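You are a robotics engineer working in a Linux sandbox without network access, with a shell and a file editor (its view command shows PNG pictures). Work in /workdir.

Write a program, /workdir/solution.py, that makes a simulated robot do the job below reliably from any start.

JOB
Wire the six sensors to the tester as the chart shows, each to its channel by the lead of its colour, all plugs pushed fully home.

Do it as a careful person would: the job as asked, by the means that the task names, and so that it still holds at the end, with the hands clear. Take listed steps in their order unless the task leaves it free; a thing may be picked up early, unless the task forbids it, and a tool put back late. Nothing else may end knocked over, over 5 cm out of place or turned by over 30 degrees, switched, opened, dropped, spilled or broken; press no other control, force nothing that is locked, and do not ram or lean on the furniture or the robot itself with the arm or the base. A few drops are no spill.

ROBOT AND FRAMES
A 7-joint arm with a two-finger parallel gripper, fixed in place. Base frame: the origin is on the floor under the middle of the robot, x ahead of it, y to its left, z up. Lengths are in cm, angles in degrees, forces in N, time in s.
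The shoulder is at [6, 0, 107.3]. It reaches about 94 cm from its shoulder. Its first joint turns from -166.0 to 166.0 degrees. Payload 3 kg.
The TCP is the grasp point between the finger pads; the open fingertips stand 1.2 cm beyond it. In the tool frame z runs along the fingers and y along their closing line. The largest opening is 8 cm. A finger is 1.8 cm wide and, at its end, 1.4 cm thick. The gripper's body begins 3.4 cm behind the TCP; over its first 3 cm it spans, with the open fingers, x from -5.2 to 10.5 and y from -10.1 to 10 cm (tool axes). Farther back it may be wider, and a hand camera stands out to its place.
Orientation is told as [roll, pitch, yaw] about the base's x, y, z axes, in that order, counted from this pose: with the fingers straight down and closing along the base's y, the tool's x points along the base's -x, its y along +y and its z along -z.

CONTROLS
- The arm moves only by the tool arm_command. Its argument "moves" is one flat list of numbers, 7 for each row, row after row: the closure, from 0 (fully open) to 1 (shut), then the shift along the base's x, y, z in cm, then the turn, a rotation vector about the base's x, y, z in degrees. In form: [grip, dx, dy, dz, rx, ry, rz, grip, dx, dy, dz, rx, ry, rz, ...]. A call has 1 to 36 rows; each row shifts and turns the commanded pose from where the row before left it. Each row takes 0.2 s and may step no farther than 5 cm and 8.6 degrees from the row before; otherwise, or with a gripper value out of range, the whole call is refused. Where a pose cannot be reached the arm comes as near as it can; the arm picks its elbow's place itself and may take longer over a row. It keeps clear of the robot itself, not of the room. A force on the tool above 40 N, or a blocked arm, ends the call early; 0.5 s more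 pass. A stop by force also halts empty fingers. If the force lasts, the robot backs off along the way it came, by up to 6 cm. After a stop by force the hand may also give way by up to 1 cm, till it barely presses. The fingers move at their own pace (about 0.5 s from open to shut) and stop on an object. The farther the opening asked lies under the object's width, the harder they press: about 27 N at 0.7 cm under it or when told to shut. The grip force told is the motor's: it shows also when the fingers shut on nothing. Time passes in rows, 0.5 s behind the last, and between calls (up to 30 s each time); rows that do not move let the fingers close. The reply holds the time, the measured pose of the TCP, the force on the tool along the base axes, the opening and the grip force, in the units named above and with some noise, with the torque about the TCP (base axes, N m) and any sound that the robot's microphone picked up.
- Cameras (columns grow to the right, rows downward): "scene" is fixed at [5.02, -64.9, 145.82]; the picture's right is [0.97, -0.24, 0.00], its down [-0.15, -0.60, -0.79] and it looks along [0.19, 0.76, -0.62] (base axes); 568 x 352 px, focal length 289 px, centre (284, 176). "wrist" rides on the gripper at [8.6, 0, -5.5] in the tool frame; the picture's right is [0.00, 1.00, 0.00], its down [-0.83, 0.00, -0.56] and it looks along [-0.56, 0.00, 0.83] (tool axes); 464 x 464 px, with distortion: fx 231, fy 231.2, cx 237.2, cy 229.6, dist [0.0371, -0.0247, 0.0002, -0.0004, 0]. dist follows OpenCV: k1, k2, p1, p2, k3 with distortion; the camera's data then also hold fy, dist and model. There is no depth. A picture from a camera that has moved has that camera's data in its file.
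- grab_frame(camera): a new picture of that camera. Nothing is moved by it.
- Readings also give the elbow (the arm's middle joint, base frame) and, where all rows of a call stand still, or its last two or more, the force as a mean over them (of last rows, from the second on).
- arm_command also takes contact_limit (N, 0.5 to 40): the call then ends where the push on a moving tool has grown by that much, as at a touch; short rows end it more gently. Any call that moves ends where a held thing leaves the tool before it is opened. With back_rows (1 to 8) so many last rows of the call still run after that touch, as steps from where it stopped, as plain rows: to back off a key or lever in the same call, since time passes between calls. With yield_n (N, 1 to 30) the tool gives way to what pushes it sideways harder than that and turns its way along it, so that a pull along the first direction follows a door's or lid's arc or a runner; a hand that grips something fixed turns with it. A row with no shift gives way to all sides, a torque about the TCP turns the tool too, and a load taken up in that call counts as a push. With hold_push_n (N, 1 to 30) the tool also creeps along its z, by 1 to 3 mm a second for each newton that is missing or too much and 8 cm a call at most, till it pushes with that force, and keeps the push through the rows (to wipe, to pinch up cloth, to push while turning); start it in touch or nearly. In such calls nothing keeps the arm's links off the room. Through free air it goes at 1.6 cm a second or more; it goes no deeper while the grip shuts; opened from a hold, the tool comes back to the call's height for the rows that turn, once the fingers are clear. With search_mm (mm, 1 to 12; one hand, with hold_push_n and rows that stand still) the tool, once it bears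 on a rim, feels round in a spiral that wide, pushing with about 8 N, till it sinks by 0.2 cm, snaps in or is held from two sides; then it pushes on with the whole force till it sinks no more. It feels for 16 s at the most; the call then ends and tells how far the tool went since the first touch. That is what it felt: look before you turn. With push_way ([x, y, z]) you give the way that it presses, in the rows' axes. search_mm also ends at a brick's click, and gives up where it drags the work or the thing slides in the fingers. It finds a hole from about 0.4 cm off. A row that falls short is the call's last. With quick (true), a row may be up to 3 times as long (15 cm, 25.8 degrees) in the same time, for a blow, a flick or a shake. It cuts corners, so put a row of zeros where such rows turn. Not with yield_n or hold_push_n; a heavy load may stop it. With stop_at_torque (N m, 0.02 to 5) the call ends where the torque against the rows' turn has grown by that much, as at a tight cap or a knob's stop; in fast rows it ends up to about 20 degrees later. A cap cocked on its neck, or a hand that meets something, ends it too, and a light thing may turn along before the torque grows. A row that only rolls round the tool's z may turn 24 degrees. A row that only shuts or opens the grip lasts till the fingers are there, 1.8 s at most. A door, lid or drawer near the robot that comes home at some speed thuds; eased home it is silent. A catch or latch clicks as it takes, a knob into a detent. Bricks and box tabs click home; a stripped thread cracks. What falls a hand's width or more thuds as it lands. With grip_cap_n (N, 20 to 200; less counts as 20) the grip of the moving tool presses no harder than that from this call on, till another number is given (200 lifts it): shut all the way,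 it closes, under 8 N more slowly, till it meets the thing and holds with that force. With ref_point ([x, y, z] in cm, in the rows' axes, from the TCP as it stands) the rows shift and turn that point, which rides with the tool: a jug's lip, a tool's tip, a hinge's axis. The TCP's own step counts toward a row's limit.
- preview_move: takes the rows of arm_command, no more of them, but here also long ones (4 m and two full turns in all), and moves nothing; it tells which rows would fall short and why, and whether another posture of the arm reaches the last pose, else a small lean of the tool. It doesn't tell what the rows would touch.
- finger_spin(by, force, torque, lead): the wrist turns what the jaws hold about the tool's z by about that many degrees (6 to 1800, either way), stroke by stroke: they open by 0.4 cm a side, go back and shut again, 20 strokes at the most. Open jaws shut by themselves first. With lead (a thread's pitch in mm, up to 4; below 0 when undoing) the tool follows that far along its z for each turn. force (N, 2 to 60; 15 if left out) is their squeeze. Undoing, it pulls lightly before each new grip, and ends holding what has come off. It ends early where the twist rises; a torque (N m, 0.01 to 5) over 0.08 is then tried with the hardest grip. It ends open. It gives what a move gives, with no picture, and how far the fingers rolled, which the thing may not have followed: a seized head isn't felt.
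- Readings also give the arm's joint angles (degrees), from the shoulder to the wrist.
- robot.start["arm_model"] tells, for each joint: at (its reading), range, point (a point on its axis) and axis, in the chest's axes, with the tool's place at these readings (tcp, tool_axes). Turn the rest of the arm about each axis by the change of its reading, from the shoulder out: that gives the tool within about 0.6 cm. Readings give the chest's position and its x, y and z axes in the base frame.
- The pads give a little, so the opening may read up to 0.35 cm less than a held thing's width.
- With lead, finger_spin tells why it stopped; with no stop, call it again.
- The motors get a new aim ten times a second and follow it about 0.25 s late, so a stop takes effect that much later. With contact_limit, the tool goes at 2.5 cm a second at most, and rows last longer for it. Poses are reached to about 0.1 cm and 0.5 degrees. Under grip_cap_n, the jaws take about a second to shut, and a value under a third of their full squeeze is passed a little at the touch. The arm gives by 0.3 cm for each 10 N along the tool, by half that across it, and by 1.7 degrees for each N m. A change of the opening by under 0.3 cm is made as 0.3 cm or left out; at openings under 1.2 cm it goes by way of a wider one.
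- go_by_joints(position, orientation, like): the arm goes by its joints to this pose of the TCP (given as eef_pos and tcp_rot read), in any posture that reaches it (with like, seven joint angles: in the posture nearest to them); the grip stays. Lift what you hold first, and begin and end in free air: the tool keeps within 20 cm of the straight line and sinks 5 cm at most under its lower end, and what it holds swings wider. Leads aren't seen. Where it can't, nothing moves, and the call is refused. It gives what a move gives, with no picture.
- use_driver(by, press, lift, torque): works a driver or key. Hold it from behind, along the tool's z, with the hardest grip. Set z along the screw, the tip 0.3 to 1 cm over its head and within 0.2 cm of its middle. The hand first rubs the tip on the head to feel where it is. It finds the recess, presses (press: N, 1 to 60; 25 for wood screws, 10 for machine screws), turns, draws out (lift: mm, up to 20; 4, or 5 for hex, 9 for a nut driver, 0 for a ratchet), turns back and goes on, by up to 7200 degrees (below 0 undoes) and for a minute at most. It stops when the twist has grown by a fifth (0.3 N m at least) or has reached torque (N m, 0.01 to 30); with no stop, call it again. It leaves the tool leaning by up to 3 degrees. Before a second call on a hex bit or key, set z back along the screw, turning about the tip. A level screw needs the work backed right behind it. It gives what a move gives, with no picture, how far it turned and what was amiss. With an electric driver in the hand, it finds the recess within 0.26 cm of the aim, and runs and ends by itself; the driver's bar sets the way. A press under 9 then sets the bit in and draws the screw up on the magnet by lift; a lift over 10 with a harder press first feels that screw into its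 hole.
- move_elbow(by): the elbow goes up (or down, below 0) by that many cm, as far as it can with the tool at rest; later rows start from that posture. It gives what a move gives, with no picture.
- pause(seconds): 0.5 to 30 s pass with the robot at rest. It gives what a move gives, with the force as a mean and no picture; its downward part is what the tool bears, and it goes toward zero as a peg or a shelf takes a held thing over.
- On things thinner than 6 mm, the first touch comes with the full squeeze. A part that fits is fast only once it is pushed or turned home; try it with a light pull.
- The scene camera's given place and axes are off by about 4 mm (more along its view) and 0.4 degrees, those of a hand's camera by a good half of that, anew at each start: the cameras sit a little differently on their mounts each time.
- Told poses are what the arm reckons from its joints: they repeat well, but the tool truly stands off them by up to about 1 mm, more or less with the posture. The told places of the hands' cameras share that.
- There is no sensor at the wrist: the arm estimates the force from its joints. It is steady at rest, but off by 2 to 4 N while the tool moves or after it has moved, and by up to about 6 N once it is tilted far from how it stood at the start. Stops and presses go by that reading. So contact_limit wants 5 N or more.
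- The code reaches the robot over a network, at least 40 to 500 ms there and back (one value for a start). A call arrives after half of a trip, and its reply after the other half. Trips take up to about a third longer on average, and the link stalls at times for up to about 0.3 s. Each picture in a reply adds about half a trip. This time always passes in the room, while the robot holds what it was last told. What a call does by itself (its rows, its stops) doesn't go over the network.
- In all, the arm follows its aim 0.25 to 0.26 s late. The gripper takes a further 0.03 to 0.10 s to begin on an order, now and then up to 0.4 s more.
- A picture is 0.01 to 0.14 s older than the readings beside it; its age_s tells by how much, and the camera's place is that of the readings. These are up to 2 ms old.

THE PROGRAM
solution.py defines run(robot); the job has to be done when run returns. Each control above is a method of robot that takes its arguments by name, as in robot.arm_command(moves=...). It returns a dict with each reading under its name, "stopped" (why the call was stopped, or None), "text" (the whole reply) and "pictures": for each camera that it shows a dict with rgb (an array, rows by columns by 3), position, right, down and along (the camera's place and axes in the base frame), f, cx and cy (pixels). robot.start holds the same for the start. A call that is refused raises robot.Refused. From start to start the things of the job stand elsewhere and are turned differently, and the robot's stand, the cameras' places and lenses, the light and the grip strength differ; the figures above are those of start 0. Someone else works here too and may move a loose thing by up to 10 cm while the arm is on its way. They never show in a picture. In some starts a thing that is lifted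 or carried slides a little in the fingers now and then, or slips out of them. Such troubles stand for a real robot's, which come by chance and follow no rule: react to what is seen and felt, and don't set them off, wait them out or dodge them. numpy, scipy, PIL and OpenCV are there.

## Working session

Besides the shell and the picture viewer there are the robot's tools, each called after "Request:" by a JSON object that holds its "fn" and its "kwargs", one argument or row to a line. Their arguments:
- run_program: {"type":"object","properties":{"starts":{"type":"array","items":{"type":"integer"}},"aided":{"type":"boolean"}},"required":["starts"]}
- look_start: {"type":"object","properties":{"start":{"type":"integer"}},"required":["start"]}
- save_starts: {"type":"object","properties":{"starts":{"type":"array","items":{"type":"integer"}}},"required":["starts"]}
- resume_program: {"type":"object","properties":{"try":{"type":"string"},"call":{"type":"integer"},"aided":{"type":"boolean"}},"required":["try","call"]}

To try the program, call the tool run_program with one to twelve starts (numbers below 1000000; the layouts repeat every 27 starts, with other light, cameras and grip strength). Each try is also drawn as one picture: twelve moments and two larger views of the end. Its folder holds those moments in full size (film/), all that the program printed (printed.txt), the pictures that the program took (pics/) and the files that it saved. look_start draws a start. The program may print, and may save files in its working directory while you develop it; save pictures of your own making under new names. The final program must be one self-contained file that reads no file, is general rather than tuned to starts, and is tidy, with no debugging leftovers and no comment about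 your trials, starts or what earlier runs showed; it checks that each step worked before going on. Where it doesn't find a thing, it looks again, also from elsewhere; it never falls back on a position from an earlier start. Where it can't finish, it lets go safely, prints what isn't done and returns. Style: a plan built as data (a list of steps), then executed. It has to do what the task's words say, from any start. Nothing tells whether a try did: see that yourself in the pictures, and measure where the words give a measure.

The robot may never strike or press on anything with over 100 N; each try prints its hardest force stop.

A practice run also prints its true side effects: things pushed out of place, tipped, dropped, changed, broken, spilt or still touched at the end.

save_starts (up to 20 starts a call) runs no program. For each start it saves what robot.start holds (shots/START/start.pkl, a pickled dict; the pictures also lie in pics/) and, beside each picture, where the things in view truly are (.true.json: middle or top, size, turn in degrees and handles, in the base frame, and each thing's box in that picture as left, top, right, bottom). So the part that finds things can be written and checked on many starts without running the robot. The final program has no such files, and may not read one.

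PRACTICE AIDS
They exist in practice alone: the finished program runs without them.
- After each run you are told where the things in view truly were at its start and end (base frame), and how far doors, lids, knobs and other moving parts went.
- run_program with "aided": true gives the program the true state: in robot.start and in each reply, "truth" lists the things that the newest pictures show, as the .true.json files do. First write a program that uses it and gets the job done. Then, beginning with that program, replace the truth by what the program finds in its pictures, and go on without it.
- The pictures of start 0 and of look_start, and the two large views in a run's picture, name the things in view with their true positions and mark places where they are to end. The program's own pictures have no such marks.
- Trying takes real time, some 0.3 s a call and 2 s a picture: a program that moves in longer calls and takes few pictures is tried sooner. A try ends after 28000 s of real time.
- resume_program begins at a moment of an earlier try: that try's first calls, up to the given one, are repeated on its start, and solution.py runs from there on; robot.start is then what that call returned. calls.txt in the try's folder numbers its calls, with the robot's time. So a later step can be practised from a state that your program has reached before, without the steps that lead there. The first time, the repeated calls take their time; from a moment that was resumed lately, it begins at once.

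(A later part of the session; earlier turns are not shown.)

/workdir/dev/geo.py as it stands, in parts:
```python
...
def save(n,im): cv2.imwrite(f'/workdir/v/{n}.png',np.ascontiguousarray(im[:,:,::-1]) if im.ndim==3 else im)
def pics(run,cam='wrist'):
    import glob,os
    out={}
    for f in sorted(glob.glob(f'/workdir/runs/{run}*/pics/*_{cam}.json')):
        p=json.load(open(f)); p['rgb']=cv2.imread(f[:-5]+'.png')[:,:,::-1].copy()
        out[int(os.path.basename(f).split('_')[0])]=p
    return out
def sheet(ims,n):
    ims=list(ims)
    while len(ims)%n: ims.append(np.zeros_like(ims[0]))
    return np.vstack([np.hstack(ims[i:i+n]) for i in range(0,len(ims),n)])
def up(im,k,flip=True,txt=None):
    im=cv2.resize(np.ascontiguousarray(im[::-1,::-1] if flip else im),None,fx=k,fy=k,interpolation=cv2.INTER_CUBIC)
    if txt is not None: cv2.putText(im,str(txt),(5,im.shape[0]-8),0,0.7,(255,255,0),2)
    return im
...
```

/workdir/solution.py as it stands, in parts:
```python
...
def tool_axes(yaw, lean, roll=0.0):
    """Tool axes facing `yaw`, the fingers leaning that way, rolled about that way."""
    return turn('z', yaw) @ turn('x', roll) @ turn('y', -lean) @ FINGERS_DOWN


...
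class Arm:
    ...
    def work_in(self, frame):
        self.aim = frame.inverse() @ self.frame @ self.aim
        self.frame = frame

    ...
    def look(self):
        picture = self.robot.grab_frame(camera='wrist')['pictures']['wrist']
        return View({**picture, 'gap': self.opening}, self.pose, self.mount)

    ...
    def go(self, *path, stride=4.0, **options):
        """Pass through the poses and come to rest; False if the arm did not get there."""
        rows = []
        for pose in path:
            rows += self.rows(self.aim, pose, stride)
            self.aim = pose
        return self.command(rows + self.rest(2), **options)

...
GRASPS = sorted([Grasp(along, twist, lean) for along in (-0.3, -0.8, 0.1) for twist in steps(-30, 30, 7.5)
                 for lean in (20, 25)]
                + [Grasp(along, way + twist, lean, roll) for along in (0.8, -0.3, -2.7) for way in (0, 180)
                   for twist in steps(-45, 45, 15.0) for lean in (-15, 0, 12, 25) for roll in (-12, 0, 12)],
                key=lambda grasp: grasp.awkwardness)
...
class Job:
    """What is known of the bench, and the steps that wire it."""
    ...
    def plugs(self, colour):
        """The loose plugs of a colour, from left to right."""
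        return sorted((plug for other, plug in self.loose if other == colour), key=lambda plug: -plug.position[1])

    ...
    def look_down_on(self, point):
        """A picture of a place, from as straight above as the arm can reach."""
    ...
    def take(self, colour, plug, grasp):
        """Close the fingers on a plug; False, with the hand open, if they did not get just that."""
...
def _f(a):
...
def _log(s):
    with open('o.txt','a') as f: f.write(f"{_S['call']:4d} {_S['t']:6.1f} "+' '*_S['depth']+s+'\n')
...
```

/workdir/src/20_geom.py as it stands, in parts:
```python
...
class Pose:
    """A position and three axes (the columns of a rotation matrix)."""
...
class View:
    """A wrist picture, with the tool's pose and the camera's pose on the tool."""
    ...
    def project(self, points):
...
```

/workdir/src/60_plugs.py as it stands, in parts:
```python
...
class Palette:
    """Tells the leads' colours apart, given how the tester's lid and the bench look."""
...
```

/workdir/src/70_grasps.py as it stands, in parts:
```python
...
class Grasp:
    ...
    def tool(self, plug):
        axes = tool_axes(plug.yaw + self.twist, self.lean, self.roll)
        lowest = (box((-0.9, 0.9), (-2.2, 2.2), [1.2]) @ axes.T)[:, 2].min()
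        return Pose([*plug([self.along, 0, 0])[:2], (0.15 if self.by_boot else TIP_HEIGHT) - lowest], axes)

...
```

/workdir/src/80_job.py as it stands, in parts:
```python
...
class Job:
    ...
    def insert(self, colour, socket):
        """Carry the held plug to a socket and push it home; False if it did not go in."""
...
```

```bash
cd /workdir && cat runs/008_start3/o.txt | cut -c1-150 | grep -v fit_held | head -130
```

```text
  26   37.1 survey()
  33   49.5 order() -> [purple,red,blue,orange,white,yellow]
  33   49.5 connect(purple)
  35   53.5  choose_grasp(purple,P(-2.53,5.01,0.70 y6 p-0),[]) -> G(-2.7,tw0,l25,r0)
  35   53.5  take(purple,P(-2.53,5.01,0.70 y6 p-0),G(-2.7,tw0,l25,r0))
  40   61.5   * T(-5.30,4.55,1.56 y7 l25 r-0) F[-1.1, -0.3, 0.0] gap 0.65 g41   
  40   61.5  take -> True
  40   61.5  free_place(purple,P(-2.53,5.01,0.70 y6 p-0)) -> P(-8.00,1.01,0.70 y0 p-0)
  40   61.5  lay_down(purple,P(-8.00,1.01,0.70 y0 p-0))
  47   73.7  choose_grasp(purple,P(-7.96,0.90,0.70 y-2 p-0),[]) -> G(-0.3,tw0,l20,r0)
  47   73.7  take(purple,P(-7.96,0.90,0.70 y-2 p-0),G(-0.3,tw0,l20,r0))
  52   81.7   * T(-8.23,0.80,1.77 y-1 l20 r0) F[0.5, -0.9, -0.9] gap 1.30 g42   
  52   81.7  take -> True
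  52   81.7  insert(purple,9)
  59   97.8   * T(-1.83,-19.90,5.36 y0 l17 r1) F[-8.7, 0.3, 1.7] gap 1.28 g42 snap stopped in row 5: it sank and bears again, or is held from two side
  62  101.9  insert -> True
  64  103.8   fit_seated(purple,9) -> -0.05
  64  103.8  is_home(9) -> True
  66  107.5  choose_grasp(purple,P(-3.84,9.83,0.70 y59 p-0),[]) -> G(-2.7,tw-45,l25,r-12)
  66  107.5  take(purple,P(-3.84,9.83,0.70 y59 p-0),G(-2.7,tw-45,l25,r-12))
  70  114.2   * T(-5.28,7.52,2.57 y13 l25 r-12) F[-1.3, -2.1, 0.5] gap 2.77 g0  stopped in row 6: the force on the tool changed by as much as was aske
  70  114.2  take -> False
  72  117.0  choose_grasp(purple,P(-3.81,9.76,0.70 y59 p-0),[-2.70]) -> None
  74  119.0  choose_grasp(purple,P(-3.80,9.77,0.70 y59 p-0),[-2.70]) -> None
  76  121.1  choose_grasp(purple,P(-3.80,9.78,0.70 y59 p-0),[-2.70]) -> None
  78  123.2  choose_grasp(purple,P(-3.80,9.77,0.70 y59 p-0),[-2.70]) -> None
  80  125.2  choose_grasp(purple,P(-3.80,9.76,0.70 y59 p-0),[-2.70]) -> None
  80  125.2 connect(red)
  82  127.9  choose_grasp(red,P(-3.11,-5.44,0.70 y3 p-0),[]) -> G(-2.7,tw0,l25,r0)
  82  127.9  take(red,P(-3.11,-5.44,0.70 y3 p-0),G(-2.7,tw0,l25,r0))
  87  135.9   * T(-5.83,-5.62,1.60 y3 l25 r0) F[1.1, -1.0, -1.3] gap 1.28 g42   
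  87  135.9  take -> True
  87  135.9  free_place(red,P(-3.11,-5.44,0.70 y3 p-0)) -> P(-8.00,-1.44,0.70 y0 p-0)
  87  135.9  lay_down(red,P(-8.00,-1.44,0.70 y0 p-0))
  94  147.9  choose_grasp(red,P(-7.78,-1.49,0.70 y14 p-0),[]) -> G(-0.3,tw0,l20,r0)
  94  147.9  take(red,P(-7.78,-1.49,0.70 y14 p-0),G(-0.3,tw0,l20,r0))
  99  155.9   * T(-8.18,-1.60,1.79 y14 l20 r0) F[0.4, -0.5, -0.5] gap 1.30 g42   
  99  155.9  take -> True
  99  155.9  insert(red,2)
 106  171.6   * T(-1.81,19.89,5.39 y-0 l16 r-1) F[-10.9, -2.4, 0.8] gap 1.28 g42 snap stopped in row 5: it sank and bears again, or is held from two s
 109  175.7  insert -> True
 111  177.7   fit_seated(red,2) -> -0.03
 111  177.7  is_home(2) -> True
 115  183.3  choose_grasp(red,P(-3.32,-4.29,0.70 y-42 p-0),[]) -> G(-2.7,tw30,l25,r12)
 115  183.3  take(red,P(-3.32,-4.29,0.70 y-42 p-0),G(-2.7,tw30,l25,r12))
 120  191.6   * T(-5.38,-2.43,1.96 y-11 l25 r12) F[-0.1, -0.9, 0.2] gap 0.00 g32   
 121  193.0  take -> False
 123  195.7  choose_grasp(red,P(-2.66,-2.56,0.70 y-37 p-0),[-2.70]) -> G(-2.7,tw30,l25,r12)
 123  195.7  take(red,P(-2.66,-2.56,0.70 y-37 p-0),G(-2.7,tw30,l25,r12))
 128  204.1   * T(-4.88,-0.98,2.10 y-5 l25 r12) F[0.8, -1.3, 1.6] gap 0.00 g32   
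 129  205.4  take -> False
 131  208.2  choose_grasp(red,P(-2.17,-1.37,0.70 y-32 p-0),[-2.70,-2.70]) -> G(-2.7,tw30,l25,r0)
 131  208.2  take(red,P(-2.17,-1.37,0.70 y-32 p-0),G(-2.7,tw30,l25,r0))
 136  216.3   * T(-4.72,0.13,2.11 y1 l25 r-0) F[-5.2, 0.8, 8.5] gap 0.20 g42   
 136  216.3  take -> True
 136  216.3  free_place(red,P(-2.17,-1.37,0.70 y-32 p-0)) -> P(-8.00,-5.37,0.70 y0 p-0)
 136  216.3  lay_down(red,P(-8.00,-5.37,0.70 y0 p-0))
 139  223.3   * T(-10.69,-5.38,2.10 y0 l25 r-0) F[0.1, -0.6, -0.8] gap 0.18 g42  stopped in row 6: the force on the tool changed by as much as was ask
 143  228.6  choose_grasp(red,P(-8.19,-7.09,0.70 y-58 p-0),[]) -> G(-0.3,tw30,l25,r0)
 143  228.6  take(red,P(-8.19,-7.09,0.70 y-58 p-0),G(-0.3,tw30,l25,r0))
 148  237.3   * T(-8.40,-6.73,1.90 y-27 l25 r-0) F[-0.4, -0.9, 1.9] gap 1.30 g42   
 148  237.3  take -> True
 148  237.3  insert(red,6)
 155  251.2   * T(-2.03,-2.16,5.33 y-0 l22 r-1) F[-9.7, -1.4, 0.7] gap 1.28 g42 snap stopped in row 5: it sank and bears again, or is held from two si
 158  255.1  insert -> True
 160  257.2   fit_seated(red,6) -> -0.07
 160  257.2  is_home(6) -> True
 160  257.2 connect(blue)
 162  261.2  choose_grasp(blue,P(-6.45,35.21,0.70 y22 p-0),[]) -> G(-0.3,tw0,l20,r0)
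 162  261.2  take(blue,P(-6.45,35.21,0.70 y22 p-0),G(-0.3,tw0,l20,r0))
 167  269.1   * T(-6.70,35.07,1.77 y23 l20 r-0) F[-0.7, -1.0, 0.3] gap 1.30 g42   
 167  269.1  take -> True
 167  269.1  insert(blue,5)
 174  285.9   * T(-1.80,2.25,5.31 y-0 l17 r-1) F[-10.0, -2.2, 0.8] gap 1.30 g42 snap stopped in row 5: it sank and bears again, or is held from two si
 177  290.0  insert -> True
 179  292.0   fit_seated(blue,5) -> -0.07
 179  292.0  is_home(5) -> True
 181  296.0  survey([blue])
 186  302.8  choose_grasp(blue,P(-11.37,28.59,0.70 y59 p-0),[]) -> G(-0.3,tw-8,l20,r0)
 186  302.8  take(blue,P(-11.37,28.59,0.70 y59 p-0),G(-0.3,tw-8,l20,r0))
 191  311.8   * T(-11.33,28.67,1.83 y51 l20 r0) F[0.4, -1.0, -0.4] gap 1.30 g42   
 191  311.8  take -> True
 191  311.8  insert(blue,1)
 198  327.7   * T(-1.89,26.52,5.41 y-0 l18 r-1) F[-9.8, -0.9, -1.2] gap 1.30 g42  stopped in row 5: it sank and bears again, or is held from two sides
 201  331.9  insert -> True
 203  334.0   fit_seated(blue,1) -> 0.29
 203  334.0  is_home(1) -> True
 203  334.0 connect(orange)
 205  338.4  choose_grasp(orange,P(-10.39,-22.06,0.70 y3 p-0),[]) -> G(-0.3,tw0,l20,r0)
 205  338.4  take(orange,P(-10.39,-22.06,0.70 y3 p-0),G(-0.3,tw0,l20,r0))
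 210  346.5   * T(-10.61,-21.99,1.75 y3 l20 r0) F[-0.2, -1.8, -0.3] gap 1.30 g42   
 210  346.5  take -> True
 210  346.5  insert(orange,7)
 217  361.5   * T(-1.77,-6.57,5.28 y-0 l17 r-0) F[-8.8, -2.4, 0.8] gap 1.30 g42 snap stopped in row 5: it sank and bears again, or is held from two si
 220  365.6  insert -> True
 222  367.6   fit_seated(orange,7) -> -0.07
 222  367.6  is_home(7) -> True
 224  370.6  choose_grasp(orange,P(-9.41,-28.88,0.70 y-49 p-0),[]) -> G(-0.3,tw15,l20,r0)
 224  370.6  take(orange,P(-9.41,-28.88,0.70 y-49 p-0),G(-0.3,tw15,l20,r0))
 229  379.1   * T(-9.63,-28.61,1.74 y-33 l20 r-0) F[0.7, -1.3, 1.6] gap 1.31 g42   
 229  379.1  take -> True
 229  379.1  insert(orange,11)
 236  391.3   * T(-1.97,-33.06,5.20 y0 l18 r0) F[-10.6, -0.4, 1.2] gap 1.30 g42 snap stopped in row 5: it sank and bears again, or is held from two si
 239  395.4  insert -> True
 241  397.4   fit_seated(orange,11) -> -0.05
 241  397.4  is_home(11) -> True
 241  397.4 connect(white)
 243  400.0  choose_grasp(white,P(-12.37,-33.17,0.70 y-0 p-0),[]) -> G(-0.3,tw0,l20,r0)
 243  400.0  take(white,P(-12.37,-33.17,0.70 y-0 p-0),G(-0.3,tw0,l20,r0))
 248  408.1   * T(-12.60,-33.21,1.80 y0 l20 r0) F[0.6, -2.0, 1.4] gap 1.30 g42   
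 248  408.1  take -> True
 248  408.1  insert(white,8)
 255  426.8   * T(-1.56,-10.99,5.35 y0 l16 r1) F[-9.3, -1.5, 1.7] gap 1.28 g42 snap stopped in row 5: it sank and bears again, or is held from two sid
 258  430.7  insert -> True
 260  432.6   fit_seated(white,8) -> -0.06
 260  432.6  is_home(8) -> True
 262  436.1  choose_grasp(white,P(-11.73,-39.53,0.70 y-70 p-0),[]) -> G(0.1,tw-15,l20,r0)
 262  436.1  take(white,P(-11.73,-39.53,0.70 y-70 p-0),G(0.1,tw-15,l20,r0))
 267  445.8   * T(-11.74,-39.62,1.81 y-86 l20 r-0) F[-0.3, -1.5, 0.8] gap 1.30 g42   
 267  445.8  take -> True
 267  445.8  insert(white,10)
 274  463.2   * T(-1.55,-26.49,5.30 y0 l17 r3) F[-9.1, 0.4, 0.8] gap 1.30 g42 snap stopped in row 5: it sank and bears again, or is held from two side
 277  467.3  insert -> True
 279  469.3   fit_seated(white,10) -> -0.10
 279  469.3  is_home(10) -> True
 279  469.3 connect(yellow)
 281  473.6  choose_grasp(yellow,P(-12.53,23.42,0.70 y-6 p-0),[]) -> G(-0.8,tw0,l20,r0)
 281  473.6  take(yellow,P(-12.53,23.42,0.70 y-6 p-0),G(-0.8,tw0,l20,r0))
 286  481.4   * T(-13.34,23.53,1.80 y-6 l20 r0) F[0.6, -1.5, 0.4] gap 1.33 g42   
 286  481.4  take -> True
```

View /workdir/runs/008_start3/film.png

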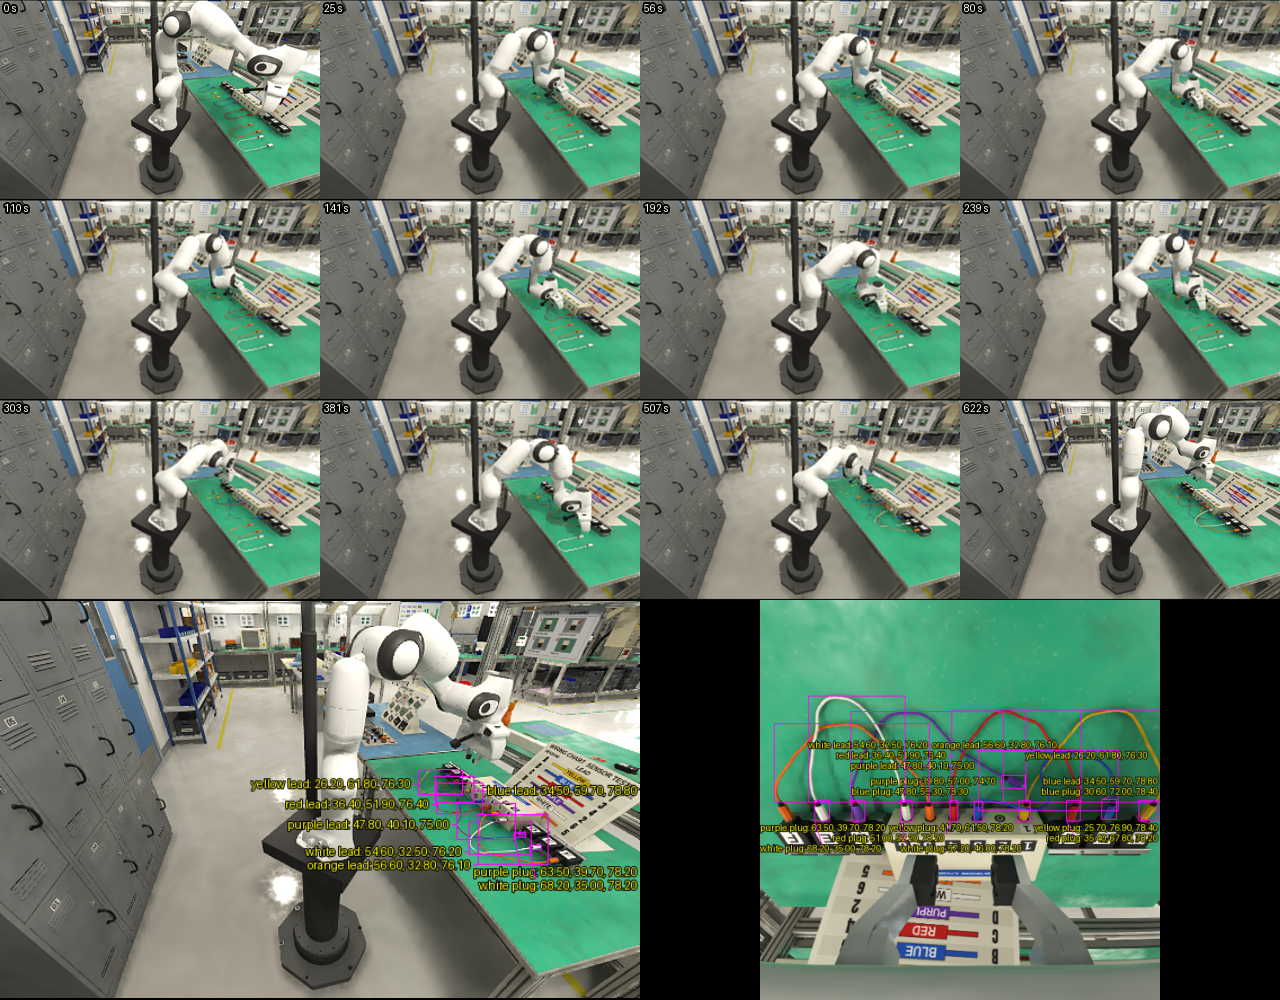

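```bash
cd /workdir && cat > dev/lg <<'E'
#!/bin/sh
# lg RUN [from to]
awk -v a=${2:-0} -v b=${3:-9999} '$1>=a && $1<=b' /workdir/runs/$1/o.txt | sed -E 's/stopped in row [0-9]+: //; s/it sank and bears again, or is held from two si[a-z,; ]*/sank /; s/the force on the tool changed by as much as was ask[a-z ]*/touch/; s/,0\.70 / /g; s/ p-0\)/)/g; s/ r-?0\)/)/; s/^ *([0-9]+) +[0-9.]+/\1/' | grep -v -E 'take\(|is_home|take -> True' | cut -c1-170
E
chmod +x dev/lg; dev/lg 008_start3 286 | grep -v fit_held; echo; dev/lg 008_start13 | grep -v fit_held | head -120
```

```text
286   * T(-13.34,23.53,1.80 y-6 l20) F[0.6, -1.5, 0.4] gap 1.33 g42   
286  insert(yellow,0)
293   * T(-2.74,33.04,5.66 y0 l19) F[-7.5, -2.7, -0.6] gap 1.30 g42   [0.44, 0.27, 0.46]
298   * T(-2.57,33.14,5.75 y-1 l18 r-1) F[-11.7, -1.4, 0.6] gap 1.30 g42  sank [0.28, 0.59, 0.35]
301  insert -> True
303   fit_seated(yellow,0) -> 0.14
305  choose_grasp(yellow,P(-12.59,16.38 y-49),[]) -> G(-0.8,tw0,l20,r0)
310   * T(-13.17,17.11,1.78 y-48 l20) F[-0.2, -1.2, -0.4] gap 1.30 g42   
310  insert(yellow,3)
313   * T(-13.05,16.94,10.89 y-48 l20) F[0.4, -1.1, 0.0] gap 0.00 g33  the held thing left the tool; the commanded pose is  
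313  insert -> False
315  survey([yellow])
320  choose_grasp(yellow,P(-12.73,15.86 y-57),[]) -> G(-2.7,tw0,l25,r0)
325   * T(-14.22,18.15,1.64 y-57 l25) F[-0.1, -2.4, 1.7] gap 0.63 g43   
325  free_place(yellow,P(-12.73,15.86 y-57)) -> P(-12.00,7.86 y0)
325  lay_down(yellow,P(-12.00,7.86 y0))
332  choose_grasp(yellow,P(-12.29,6.69 y-61),[]) -> G(-2.7,tw0,l25,r0)
337   * T(-13.69,9.00,1.69 y-59 l25) F[-0.1, -1.4, -0.7] gap 0.65 g43   
337  free_place(yellow,P(-12.29,6.69 y-61)) -> P(-10.00,12.69 y0)
337  lay_down(yellow,P(-10.00,12.69 y0))
344  choose_grasp(yellow,P(-10.58,12.28 y-43),[]) -> G(-0.3,tw0,l20,r0)
349   * T(-10.76,12.44,1.84 y-42 l20) F[0.3, -1.9, -1.0] gap 1.28 g42   
349  insert(yellow,3)
356   * T(-1.72,11.00,5.38 y0 l17) F[-9.3, -1.5, 0.2] gap 1.28 g42 snap sank [0.59, 0.66, 0.13]
359  insert -> True
361   fit_seated(yellow,3) -> -0.04
363 end

26 survey()
33 order() -> [red,white,yellow,purple,orange,blue]
33 connect(red)
35  choose_grasp(red,P(-4.65,-4.77 y-18),[]) -> G(-0.3,tw15,l20,r0)
40   * T(-5.03,-4.67,1.69 y-2 l20) F[-1.1, 0.9, 2.7] gap 1.33 g26   
40  insert(red,2)
47   * T(-1.91,19.92,5.17 y-0 l18) F[-11.4, -1.0, 2.2] gap 1.33 g26 snap sank [0.55, 0.54, 0.04]
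50  insert -> True
52   fit_seated(red,2) -> -0.04
54  choose_grasp(red,P(-6.70,-10.46 y-62),[]) -> G(-0.3,tw45,l25,r0)
58   * T(-6.90,-9.99,2.27 y-15 l25) F[-2.6, 2.0, 11.3] gap 2.82 g0  touch
58  take -> False
60  choose_grasp(red,P(-6.68,-10.43 y-61),[-0.30]) -> G(-2.7,tw30,l25,r12)
65   * T(-8.20,-8.20,2.00 y-29 l24 r12) F[0.9, 0.4, 2.0] gap 0.00 g19   
66  take -> False
68  choose_grasp(red,P(-5.70,-9.30 y-59),[-0.30,-2.70]) -> G(-0.3,tw45,l25,r12)
72   * T(-5.95,-8.99,2.57 y-13 l25 r12) F[-1.9, 1.0, 8.0] gap 2.77 g0   
73   * T(-5.92,-9.06,2.73 y-13 l25 r12) F[-2.5, -0.4, 11.1] gap 0.00 g20   
74  take -> False
76  choose_grasp(red,P(-5.40,-8.49 y-52),[-0.30,-2.70,-0.30]) -> G(0.8,tw45,l25,r0)
81   * T(-4.90,-9.10,1.77 y-7 l25) F[-0.8, 0.2, 3.1] gap 1.33 g26   
81  free_place(red,P(-5.40,-8.49 y-52)) -> P(-8.00,-14.49 y0)
81  lay_down(red,P(-8.00,-14.49 y0))
88  choose_grasp(red,P(-8.25,-13.43 y-57),[]) -> G(-0.3,tw30,l20,r0)
93   * T(-8.57,-13.13,1.87 y-25 l20) F[0.0, -1.0, 4.9] gap 1.33 g26   
93  insert(red,6)
100   * T(-2.13,-2.19,5.21 y0 l17 r1) F[-9.5, 0.7, 1.8] gap 1.33 g26 snap sank [0.66, 0.67, 0.08]
103  insert -> True
105   fit_seated(red,6) -> -0.01
105 connect(white)
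107  choose_grasp(white,P(-5.75,-31.81 y-35),[]) -> G(-0.3,tw8,l20,r0)
109  take -> False
111  choose_grasp(white,P(-5.32,-32.09 y147),[-0.30]) -> G(0.8,tw195,l25,r0)
113  take -> False
115  choose_grasp(white,P(-5.75,-31.83 y-35),[-0.30,0.80]) -> G(-0.3,tw8,l20,r0)
120   * T(-5.95,-31.63,1.81 y-25 l20) F[-0.7, 2.2, 0.5] gap 1.33 g26   
120  insert(white,8)
127   * T(-1.85,-11.03,5.14 y2 l18 r-1) F[-10.2, -0.0, 3.1] gap 1.33 g26 snap sank [0.64, 0.54, -0.04]
130  insert -> True
132   fit_seated(white,8) -> 0.03
134  choose_grasp(white,P(-9.16,-37.56 y-58),[]) -> G(-0.3,tw8,l20,r0)
139   * T(-9.23,-37.36,1.76 y-51 l20) F[-0.7, 1.1, 0.7] gap 1.33 g26   
139  insert(white,10)
146   * T(-1.78,-26.48,5.20 y0 l18) F[-11.2, 0.2, 3.3] gap 1.33 g26 snap sank [0.57, 0.64, 0.08]
149  insert -> True
151   fit_seated(white,10) -> -0.10
151 connect(yellow)
153  choose_grasp(yellow,P(-6.82,21.81 y-18),[]) -> G(-0.3,tw0,l20,r0)
158   * T(-7.08,21.97,1.77 y-18 l20) F[0.3, 0.6, 2.6] gap 1.33 g26   
158  insert(yellow,0)
165   * T(-1.87,33.05,5.24 y-0 l18 r4) F[-11.7, -1.8, 2.8] gap 1.33 g26 snap sank [0.65, 0.58, 0.13]
168  insert -> True
170   fit_seated(yellow,0) -> -0.05
172  choose_grasp(yellow,P(-8.67,15.06 y-27),[]) -> G(-0.3,tw0,l20,r0)
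177   * T(-9.01,15.24,1.78 y-24 l20) F[0.0, -1.8, 2.9] gap 1.33 g26   
177  insert(yellow,3)
184   * T(-2.27,10.89,5.73 y0 l20 r1) F[-8.3, 0.5, 2.2] gap 1.33 g26   [0.46, 0.29, 0.58]
189   * T(-1.18,10.80,5.00 y0 l17 r-1) F[-8.4, 0.3, 2.7] gap 1.33 g26  sank [0.9, 1.37, -0.27]
192  insert -> True
194   fit_seated(yellow,3) -> 2.87
194 connect(purple)
196  choose_grasp(purple,P(-10.89,1.19 y-8),[]) -> G(-0.8,tw0,l20,r0)
201   * T(-11.66,1.28,1.75 y-4 l20) F[0.5, 0.8, 2.8] gap 1.33 g26   
201  insert(purple,9)
204   * T(-7.52,-8.93,9.56 y1 l19 r1) F[0.3, 6.1, 0.4] gap 0.29 g26  the force on the tool passed its limit at 54 N (the 
204  insert -> False
204  free_place(purple,P(-10.89,1.19 y-8)) -> P(-14.00,-4.81 y0)
204  lay_down(purple,P(-14.00,-4.81 y0))
206   * T(-12.32,-4.63,9.72 y1 l20 r1) F[10.0, 3.7, -6.3] gap 0.27 g26  the force on the tool passed its limit at 53 N (the  
207   * T(-13.41,-4.70,5.68 y0 l21 r1) F[7.3, 0.9, -0.9] gap 0.29 g26  touch
213  choose_grasp(purple,P(-10.47,1.87 y3),[]) -> G(-0.3,tw0,l20,r0)
218   * T(-11.22,1.77,1.72 y3 l19) F[-0.4, 0.1, 3.5] gap 1.33 g26   
218  insert(purple,9)
221   * T(-7.63,-6.65,9.94 y2 l19 r1) F[1.4, 5.2, 0.1] gap 1.33 g27  the force on the tool passed its limit at 60 N (the 
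223   * T(-7.25,-7.01,9.24 y2 l19 r1) F[1.1, 7.6, -0.4] gap 1.33 g26  touch
225   * T(-3.29,-6.43,9.42 y2 l19 r2) F[-6.9, 3.9, 0.6] gap 1.33 g26   [-0.49, 0.5, 0.23]
228   * T(-4.41,-7.41,8.96 y2 l19 r2) F[-0.4, 4.5, -0.1] gap 1.33 g26  touch
230   * T(-3.27,-6.96,9.26 y2 l19 r5) F[-8.1, 3.7, 0.8] gap 1.33 g26   [-0.34, 0.35, 0.45]
233   * T(-4.41,-7.65,8.85 y1 l19 r5) F[-0.1, 7.4, -0.5] gap 1.33 g26  touch
235   * T(-3.28,-6.84,8.14 y1 l18 r9) F[-7.8, 3.5, 0.7] gap 1.33 g26   [-0.54, 0.55, -0.72]
236  insert -> False
236  free_place(purple,P(-10.47,1.87 y3)) -> P(-10.00,-8.13 y0)
236  lay_down(purple,P(-10.00,-8.13 y0))
238   * T(-9.78,-7.16,4.78 y1 l21) F[7.3, 11.6, 5.4] gap 1.31 g26   
239   * T(-9.50,-6.83,3.78 y2 l22 r1) F[1.8, 3.8, 3.9] gap 1.33 g26  touch
241   * T(-9.54,-6.73,6.52 y2 l22 r1) F[3.1, 6.9, 0.6] gap 2.70 g0   
242  * T(-4.05,-7.33,11.00 y-0 l-6 r1) F[-1.7, 19.3, -9.3] gap 2.48 g0   
243  choose_grasp(purple,P(-8.16,-4.84 y8),[]) -> G(-0.3,tw0,l20,r0)
247   * T(-8.55,-5.04,1.90 y7 l20) F[1.3, 1.1, 6.9] gap 2.81 g0   
248   * T(-8.53,-5.14,1.86 y7 l20) F[0.8, 1.0, 7.7] gap 1.34 g26   
248  insert(purple,9)
251   * T(-6.96,-7.75,9.98 y5 l19 r2) F[0.2, 5.6, -0.1] gap 1.33 g25  the force on the tool passed its limit at 55 N (the  
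253   * T(-6.60,-7.99,9.29 y5 l19 r2) F[0.7, 4.5, 0.1] gap 1.33 g26  touch
255   * T(-3.00,-7.40,8.58 y5 l19 r5) F[-7.3, 4.1, 0.7] gap 1.31 g25   [-0.42, 0.43, -0.65]
258   * T(-4.22,-8.52,8.12 y5 l20 r5) F[-0.6, 3.8, 1.5] gap 1.31 g25  touch
260   * T(-3.02,-7.67,8.47 y4 l19 r6) F[-7.7, 3.8, 0.8] gap 1.31 g25   [-0.56, 0.56, 0.31]
263   * T(-4.06,-9.31,8.11 y4 l20 r5) F[-0.9, 4.2, 0.0] gap 1.29 g25  touch
265   * T(-3.01,-9.20,8.71 y4 l20 r5) F[-7.7, 2.9, 0.8] gap 1.31 g26 pop  [-0.07, 0.07, 0.55]
266  insert -> False
266  free_place(purple,P(-8.16,-4.84 y8)) -> P(-14.00,-0.84 y0)
266  lay_down(purple,P(-14.00,-0.84 y0))
268   * T(-13.95,-1.05,4.47 y-0 l20) F[1.4, 0.0, 1.2] gap 1.31 g25 pop  
269   * T(-13.93,-1.04,3.31 y-0 l20) F[0.8, -0.8, 1.5] gap 1.31 g24  touch
273  choose_grasp(purple,P(-13.17,-1.46 y3),[]) -> G(-0.3,tw0,l20,r0)
275  take -> False
277  choose_grasp(purple,P(-13.36,-1.43 y3),[-0.30]) -> G(0.8,tw0,l25,r0)
279  take -> False
281  choose_grasp(purple,P(-13.35,-1.41 y3),[-0.30,0.80]) -> G(-0.3,tw0,l20,r0)
283  take -> False
285  choose_grasp(purple,P(-13.35,-1.42 y3),[-0.30,0.80,-0.30]) -> G(-2.7,tw0,l25,r0)
287  take -> False
289  choose_grasp(purple,P(-13.42,-1.43 y3),[-0.30,0.80,-0.30,-2.70]) -> G(0.8,tw0,l25,r0)
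291  take -> False
291 connect(orange)
293  choose_grasp(orange,P(-13.04,-19.32 y15),[]) -> G(-0.3,tw0,l20,r0)
298   * T(-13.44,-19.43,1.80 y13 l20) F[0.1, -1.0, 2.0] gap 1.33 g26   
298  insert(orange,11)
305   * T(-1.94,-33.10,5.26 y0 l18 r1) F[-10.3, 1.7, 2.3] gap 1.33 g26 snap sank [0.58, 0.63, 0.07]
308  insert -> True
310   fit_seated(orange,11) -> -0.03
```

```bash
cd /workdir/dev && cat >> tst.py <<'E'
def loadV(run):
    out=[]
    for d in pickle.load(open(glob.glob(f'/workdir/runs/{run}/V.pkl')[0],'rb')):
        v=View({**d['pic'],'rgb':cv2.imdecode(d['jpg'],1)},Pose(*d['tool']),Pose(*d['mount'])); v.d=d; v.call=d['call']; v.tag=d['tag']
        v.frame=Pose(*d['frame']); v.held=d['held'] and Pose(*d['held'])
        if d['pal']: v.pal=Palette.__new__(Palette); v.pal.white,v.pal.bench=d['pal']
        out.append(v)
    return out
E
cat > sv <<'E'
#!/usr/bin/env python3
import sys; sys.path.insert(0,'/workdir/dev')
from tst import *
run=sys.argv[1]; V=loadV(run); sel=[]
for a in sys.argv[2].split(','):
    lo,hi=(a.split('-')*2)[:2]; sel+=[v for v in V if int(lo)<=v.call<=int(hi)]
k=float(sys.argv[3]) if len(sys.argv)>3 else 1
n=min(len(sel),int(1900/(464*k)))
save('a',sheet([up(v.rgb[:424],k,txt=f'{v.call}') for v in sel],n)); print([v.call for v in sel])
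E
chmod +x sv; ./sv 008_start13 172-222
```

```text
[172, 174, 179, 181, 183, 186, 188, 194, 196, 198, 203, 211, 213, 215, 220, 222]
```

View /workdir/v/a.png

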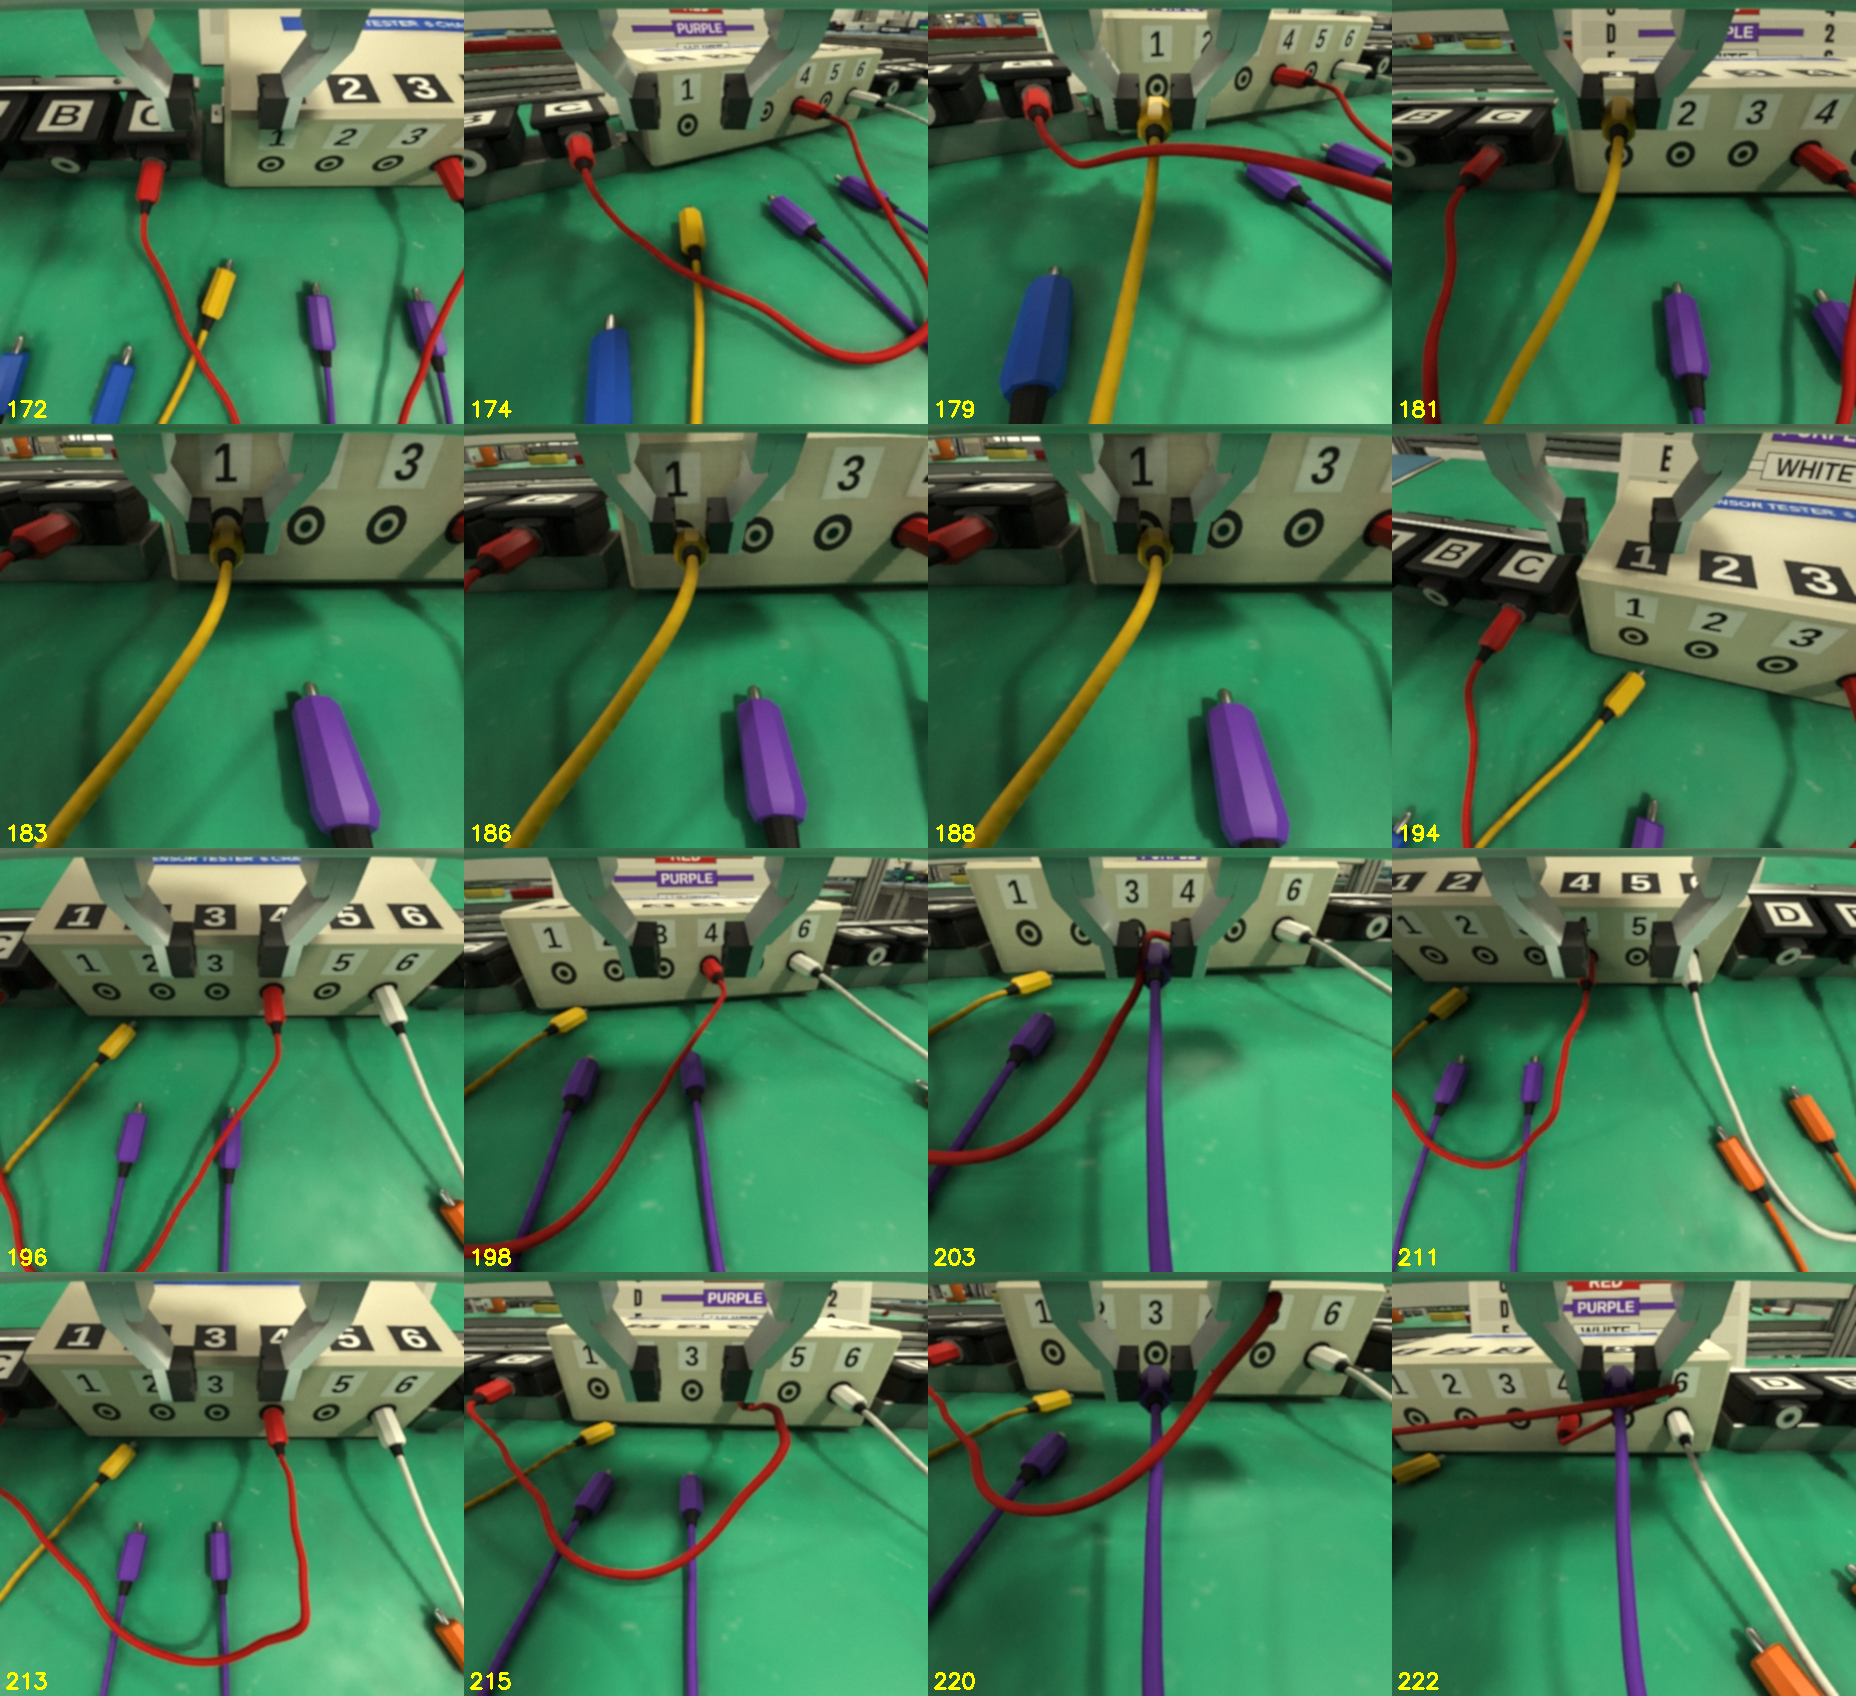

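```bash
cd /workdir/dev && cat > rs <<'E'
#!/usr/bin/env python3
# rs RUN CALL bodyfile : builds solution.py that resumes at a grab_frame call
import sys,os; sys.path.insert(0,'/workdir/dev')
from tst import *
V=loadV(sys.argv[1]); v=[v for v in V if v.call==int(sys.argv[2])][0]; d=v.d
L=lambda p:f'Pose({np.array(p[0]).tolist()},{np.array(p[1]).tolist()})'
code=f'''

def _restore(robot):
    job=Job(robot); a=job.arm; a.work_in({L(d['frame'])}); a.mount={L(d['mount'])}; a.gap={'0.0' if d['held'] else 'WORK_GAP'}
    job.palette=Palette.__new__(Palette); job.palette.white=np.array({d['pal'][0].tolist()}); job.palette.bench=np.array({d['pal'][1].tolist()})
    job.wiring=dict(yellow=[0,3],blue=[1,5],red=[2,6],purple=[4,9],white=[8,10],orange=[7,11]); job.filled={d['filled']}
    job.held={L(d['held']) if d['held'] else None}
    _S['call']={d['call']}
    return job
def _run(robot):
    job=_restore(robot); arm=job.arm
'''+''.join('    '+l for l in open(sys.argv[3]))
open('/tmp/t_res.py','w').write(code); os.system('/workdir/dev/mk /tmp/t_res.py')
E
chmod +x rs; cat > b.py <<'E'
view,masks=job.look_down_on(np.array([-11,4,0.]))
plug=job.plugs('purple')[0]
job.take('purple',plug,GRASPS[0])
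p=arm.aim.position
for z,lean,x in ((6,25,-10),(12,45,-8),(20,55,-7),(28,55,-7),(36,55,-8),(44,55,-10),(52,55,-12)):
    ok=arm.go(Pose([x,p[1],z],tool_axes(0,lean)),stride=1,contact_limit=8)
    _log(f'{z} {ok} {_f(arm.force)} {arm.opening}'); arm.look(); robot.grab_frame(camera='scene')
    if not ok: break
arm.go(Pose([-12,p[1],52],tool_axes(0,-20))); arm.look()
for x,y,z in ((-22,-15,50),(-22,-15,45),(-20,-11,38),(-16,-5,28),(-10,1,16),(-5,6.6,9)):
    ok=arm.go(Pose([x,y,z],tool_axes(0,20 if z<20 else 0)),stride=1.5); arm.look(); robot.grab_frame(camera='scene')
E
./rs 008_start13 196 b.py
```

```text
(no output)
```

Request:
{"fn": "resume_program", "kwargs": {
  "try": "008_start13",
  "call": 196,
  "aided": true
}}

```text
start 13: the program ran to its end; ended at 410 s after 48 calls; force stops 0; side effects: tw purple lead a is still touched; picture: runs/009_start13/film.png
truly, at the start (base frame, cm): yellow lead middle [25.2, 60.1, 74.3]; yellow plug middle [33.9, 68.9, 74.7], turned -61.0 degrees; yellow plug middle [37.3, 62.8, 74.7], turned -61.0 degrees; blue lead middle [18.3, 57.6, 74.4]; blue plug middle [24.8, 68.4, 74.7], turned -46.0 degrees; blue plug middle [29.3, 63.1, 74.7], turned -49.0 degrees; red lead middle [45.4, 42.9, 74.3]; red plug middle [54.3, 51.7, 74.7], turned -62.0 degrees; red plug middle [57.6, 45.5, 74.7], turned -62.0 degrees; purple lead middle [34.4, 46.2, 74.3]; purple plug middle [41.0, 56.8, 74.7], turned -48.0 degrees; purple plug middle [45.6, 51.5, 74.7], turned -48.0 degrees; white lead middle [61.7, 26.0, 74.3]; white plug middle [72.6, 31.8, 74.7], turned -77.0 degrees; white plug middle [74.1, 24.9, 74.7], turned -77.0 degrees; orange lead middle [52.0, 25.1, 74.4]
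truly, at the end (base frame, cm): yellow lead middle [28.5, 65.9, 75.3]; yellow plug middle [44.5, 64.2, 74.8], turned -70.0 degrees; blue lead middle [17.9, 58.0, 74.3]; blue plug middle [24.8, 68.4, 74.7], turned -47.0 degrees; blue plug middle [29.2, 63.1, 74.7], turned -52.0 degrees; red lead middle [39.2, 56.4, 75.7]; red plug middle [38.9, 71.3, 78.2], turned -45.0 degrees; red plug middle [54.6, 55.7, 78.2], turned -45.0 degrees; purple lead middle [37.1, 46.8, 75.8]; purple plug middle [46.2, 59.8, 81.8], turned -46.0 degrees; purple plug middle [43.6, 30.5, 74.7], turned -151.0 degrees; white lead middle [58.4, 35.8, 76.2]; white plug middle [60.8, 49.4, 78.1], turned -44.0 degrees; white plug middle [71.8, 38.5, 78.2], turned -45.0 degrees; orange lead middle [50.8, 25.6, 74.3]; wiring chart middle [76.6, 75.8, 87.3], turned -45.0 degrees
```

```bash
cd /workdir/dev && ./lg 009_start13; cat > x.py <<'E'
from tst import *
import sys
S=geo.pics('009','scene'); V=loadV('009_start13')
ks=list(S)[-13:]; ims=[]
for k,v in zip(ks,[v for v in V if 2<=V.index(v)<=8]+V[-6:]):
    p=S[k]; c=geo.project(p,v.frame([-10,0,24])).astype(int)
    im=np.pad(p['rgb'],((200,200),(200,200),(0,0)))[c[1]+200-75:c[1]+200+75,c[0]+200-55:c[0]+200+55]
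    a=cv2.resize(im,(270,368),interpolation=cv2.INTER_CUBIC); b=cv2.resize(up(v.rgb,1,txt=int(v.tool.position[2])),(270,270),interpolation=cv2.INTER_AREA)
    ims.append(np.vstack([a,b]))
save('a',sheet(ims,7))
E
rm ../v/a.png; python3 x.py
```

```text
203  * T(-10.75,8.14,1.81 y-3 l20) F[1.3, 1.6, 1.6] gap 1.33 g26   
204 6 True [-1.1, 0.7, 1.4] 1.33
207 12 True [-0.7, 2.5, 2.0] 1.33
210 20 True [0.2, -0.8, 2.7] 1.33
213 28 True [1.0, 0.8, 2.9] 1.33
216 36 True [-0.6, 0.0, 2.5] 1.33
219 44 True [0.9, -0.1, 3.3] 1.33
222 52 True [0.0, 0.9, 2.1] 1.33
225 * T(-12.18,8.21,52.05 y0 l-9) F[-1.3, -0.8, 0.1] gap 1.33 g26    OOR
244 end
```

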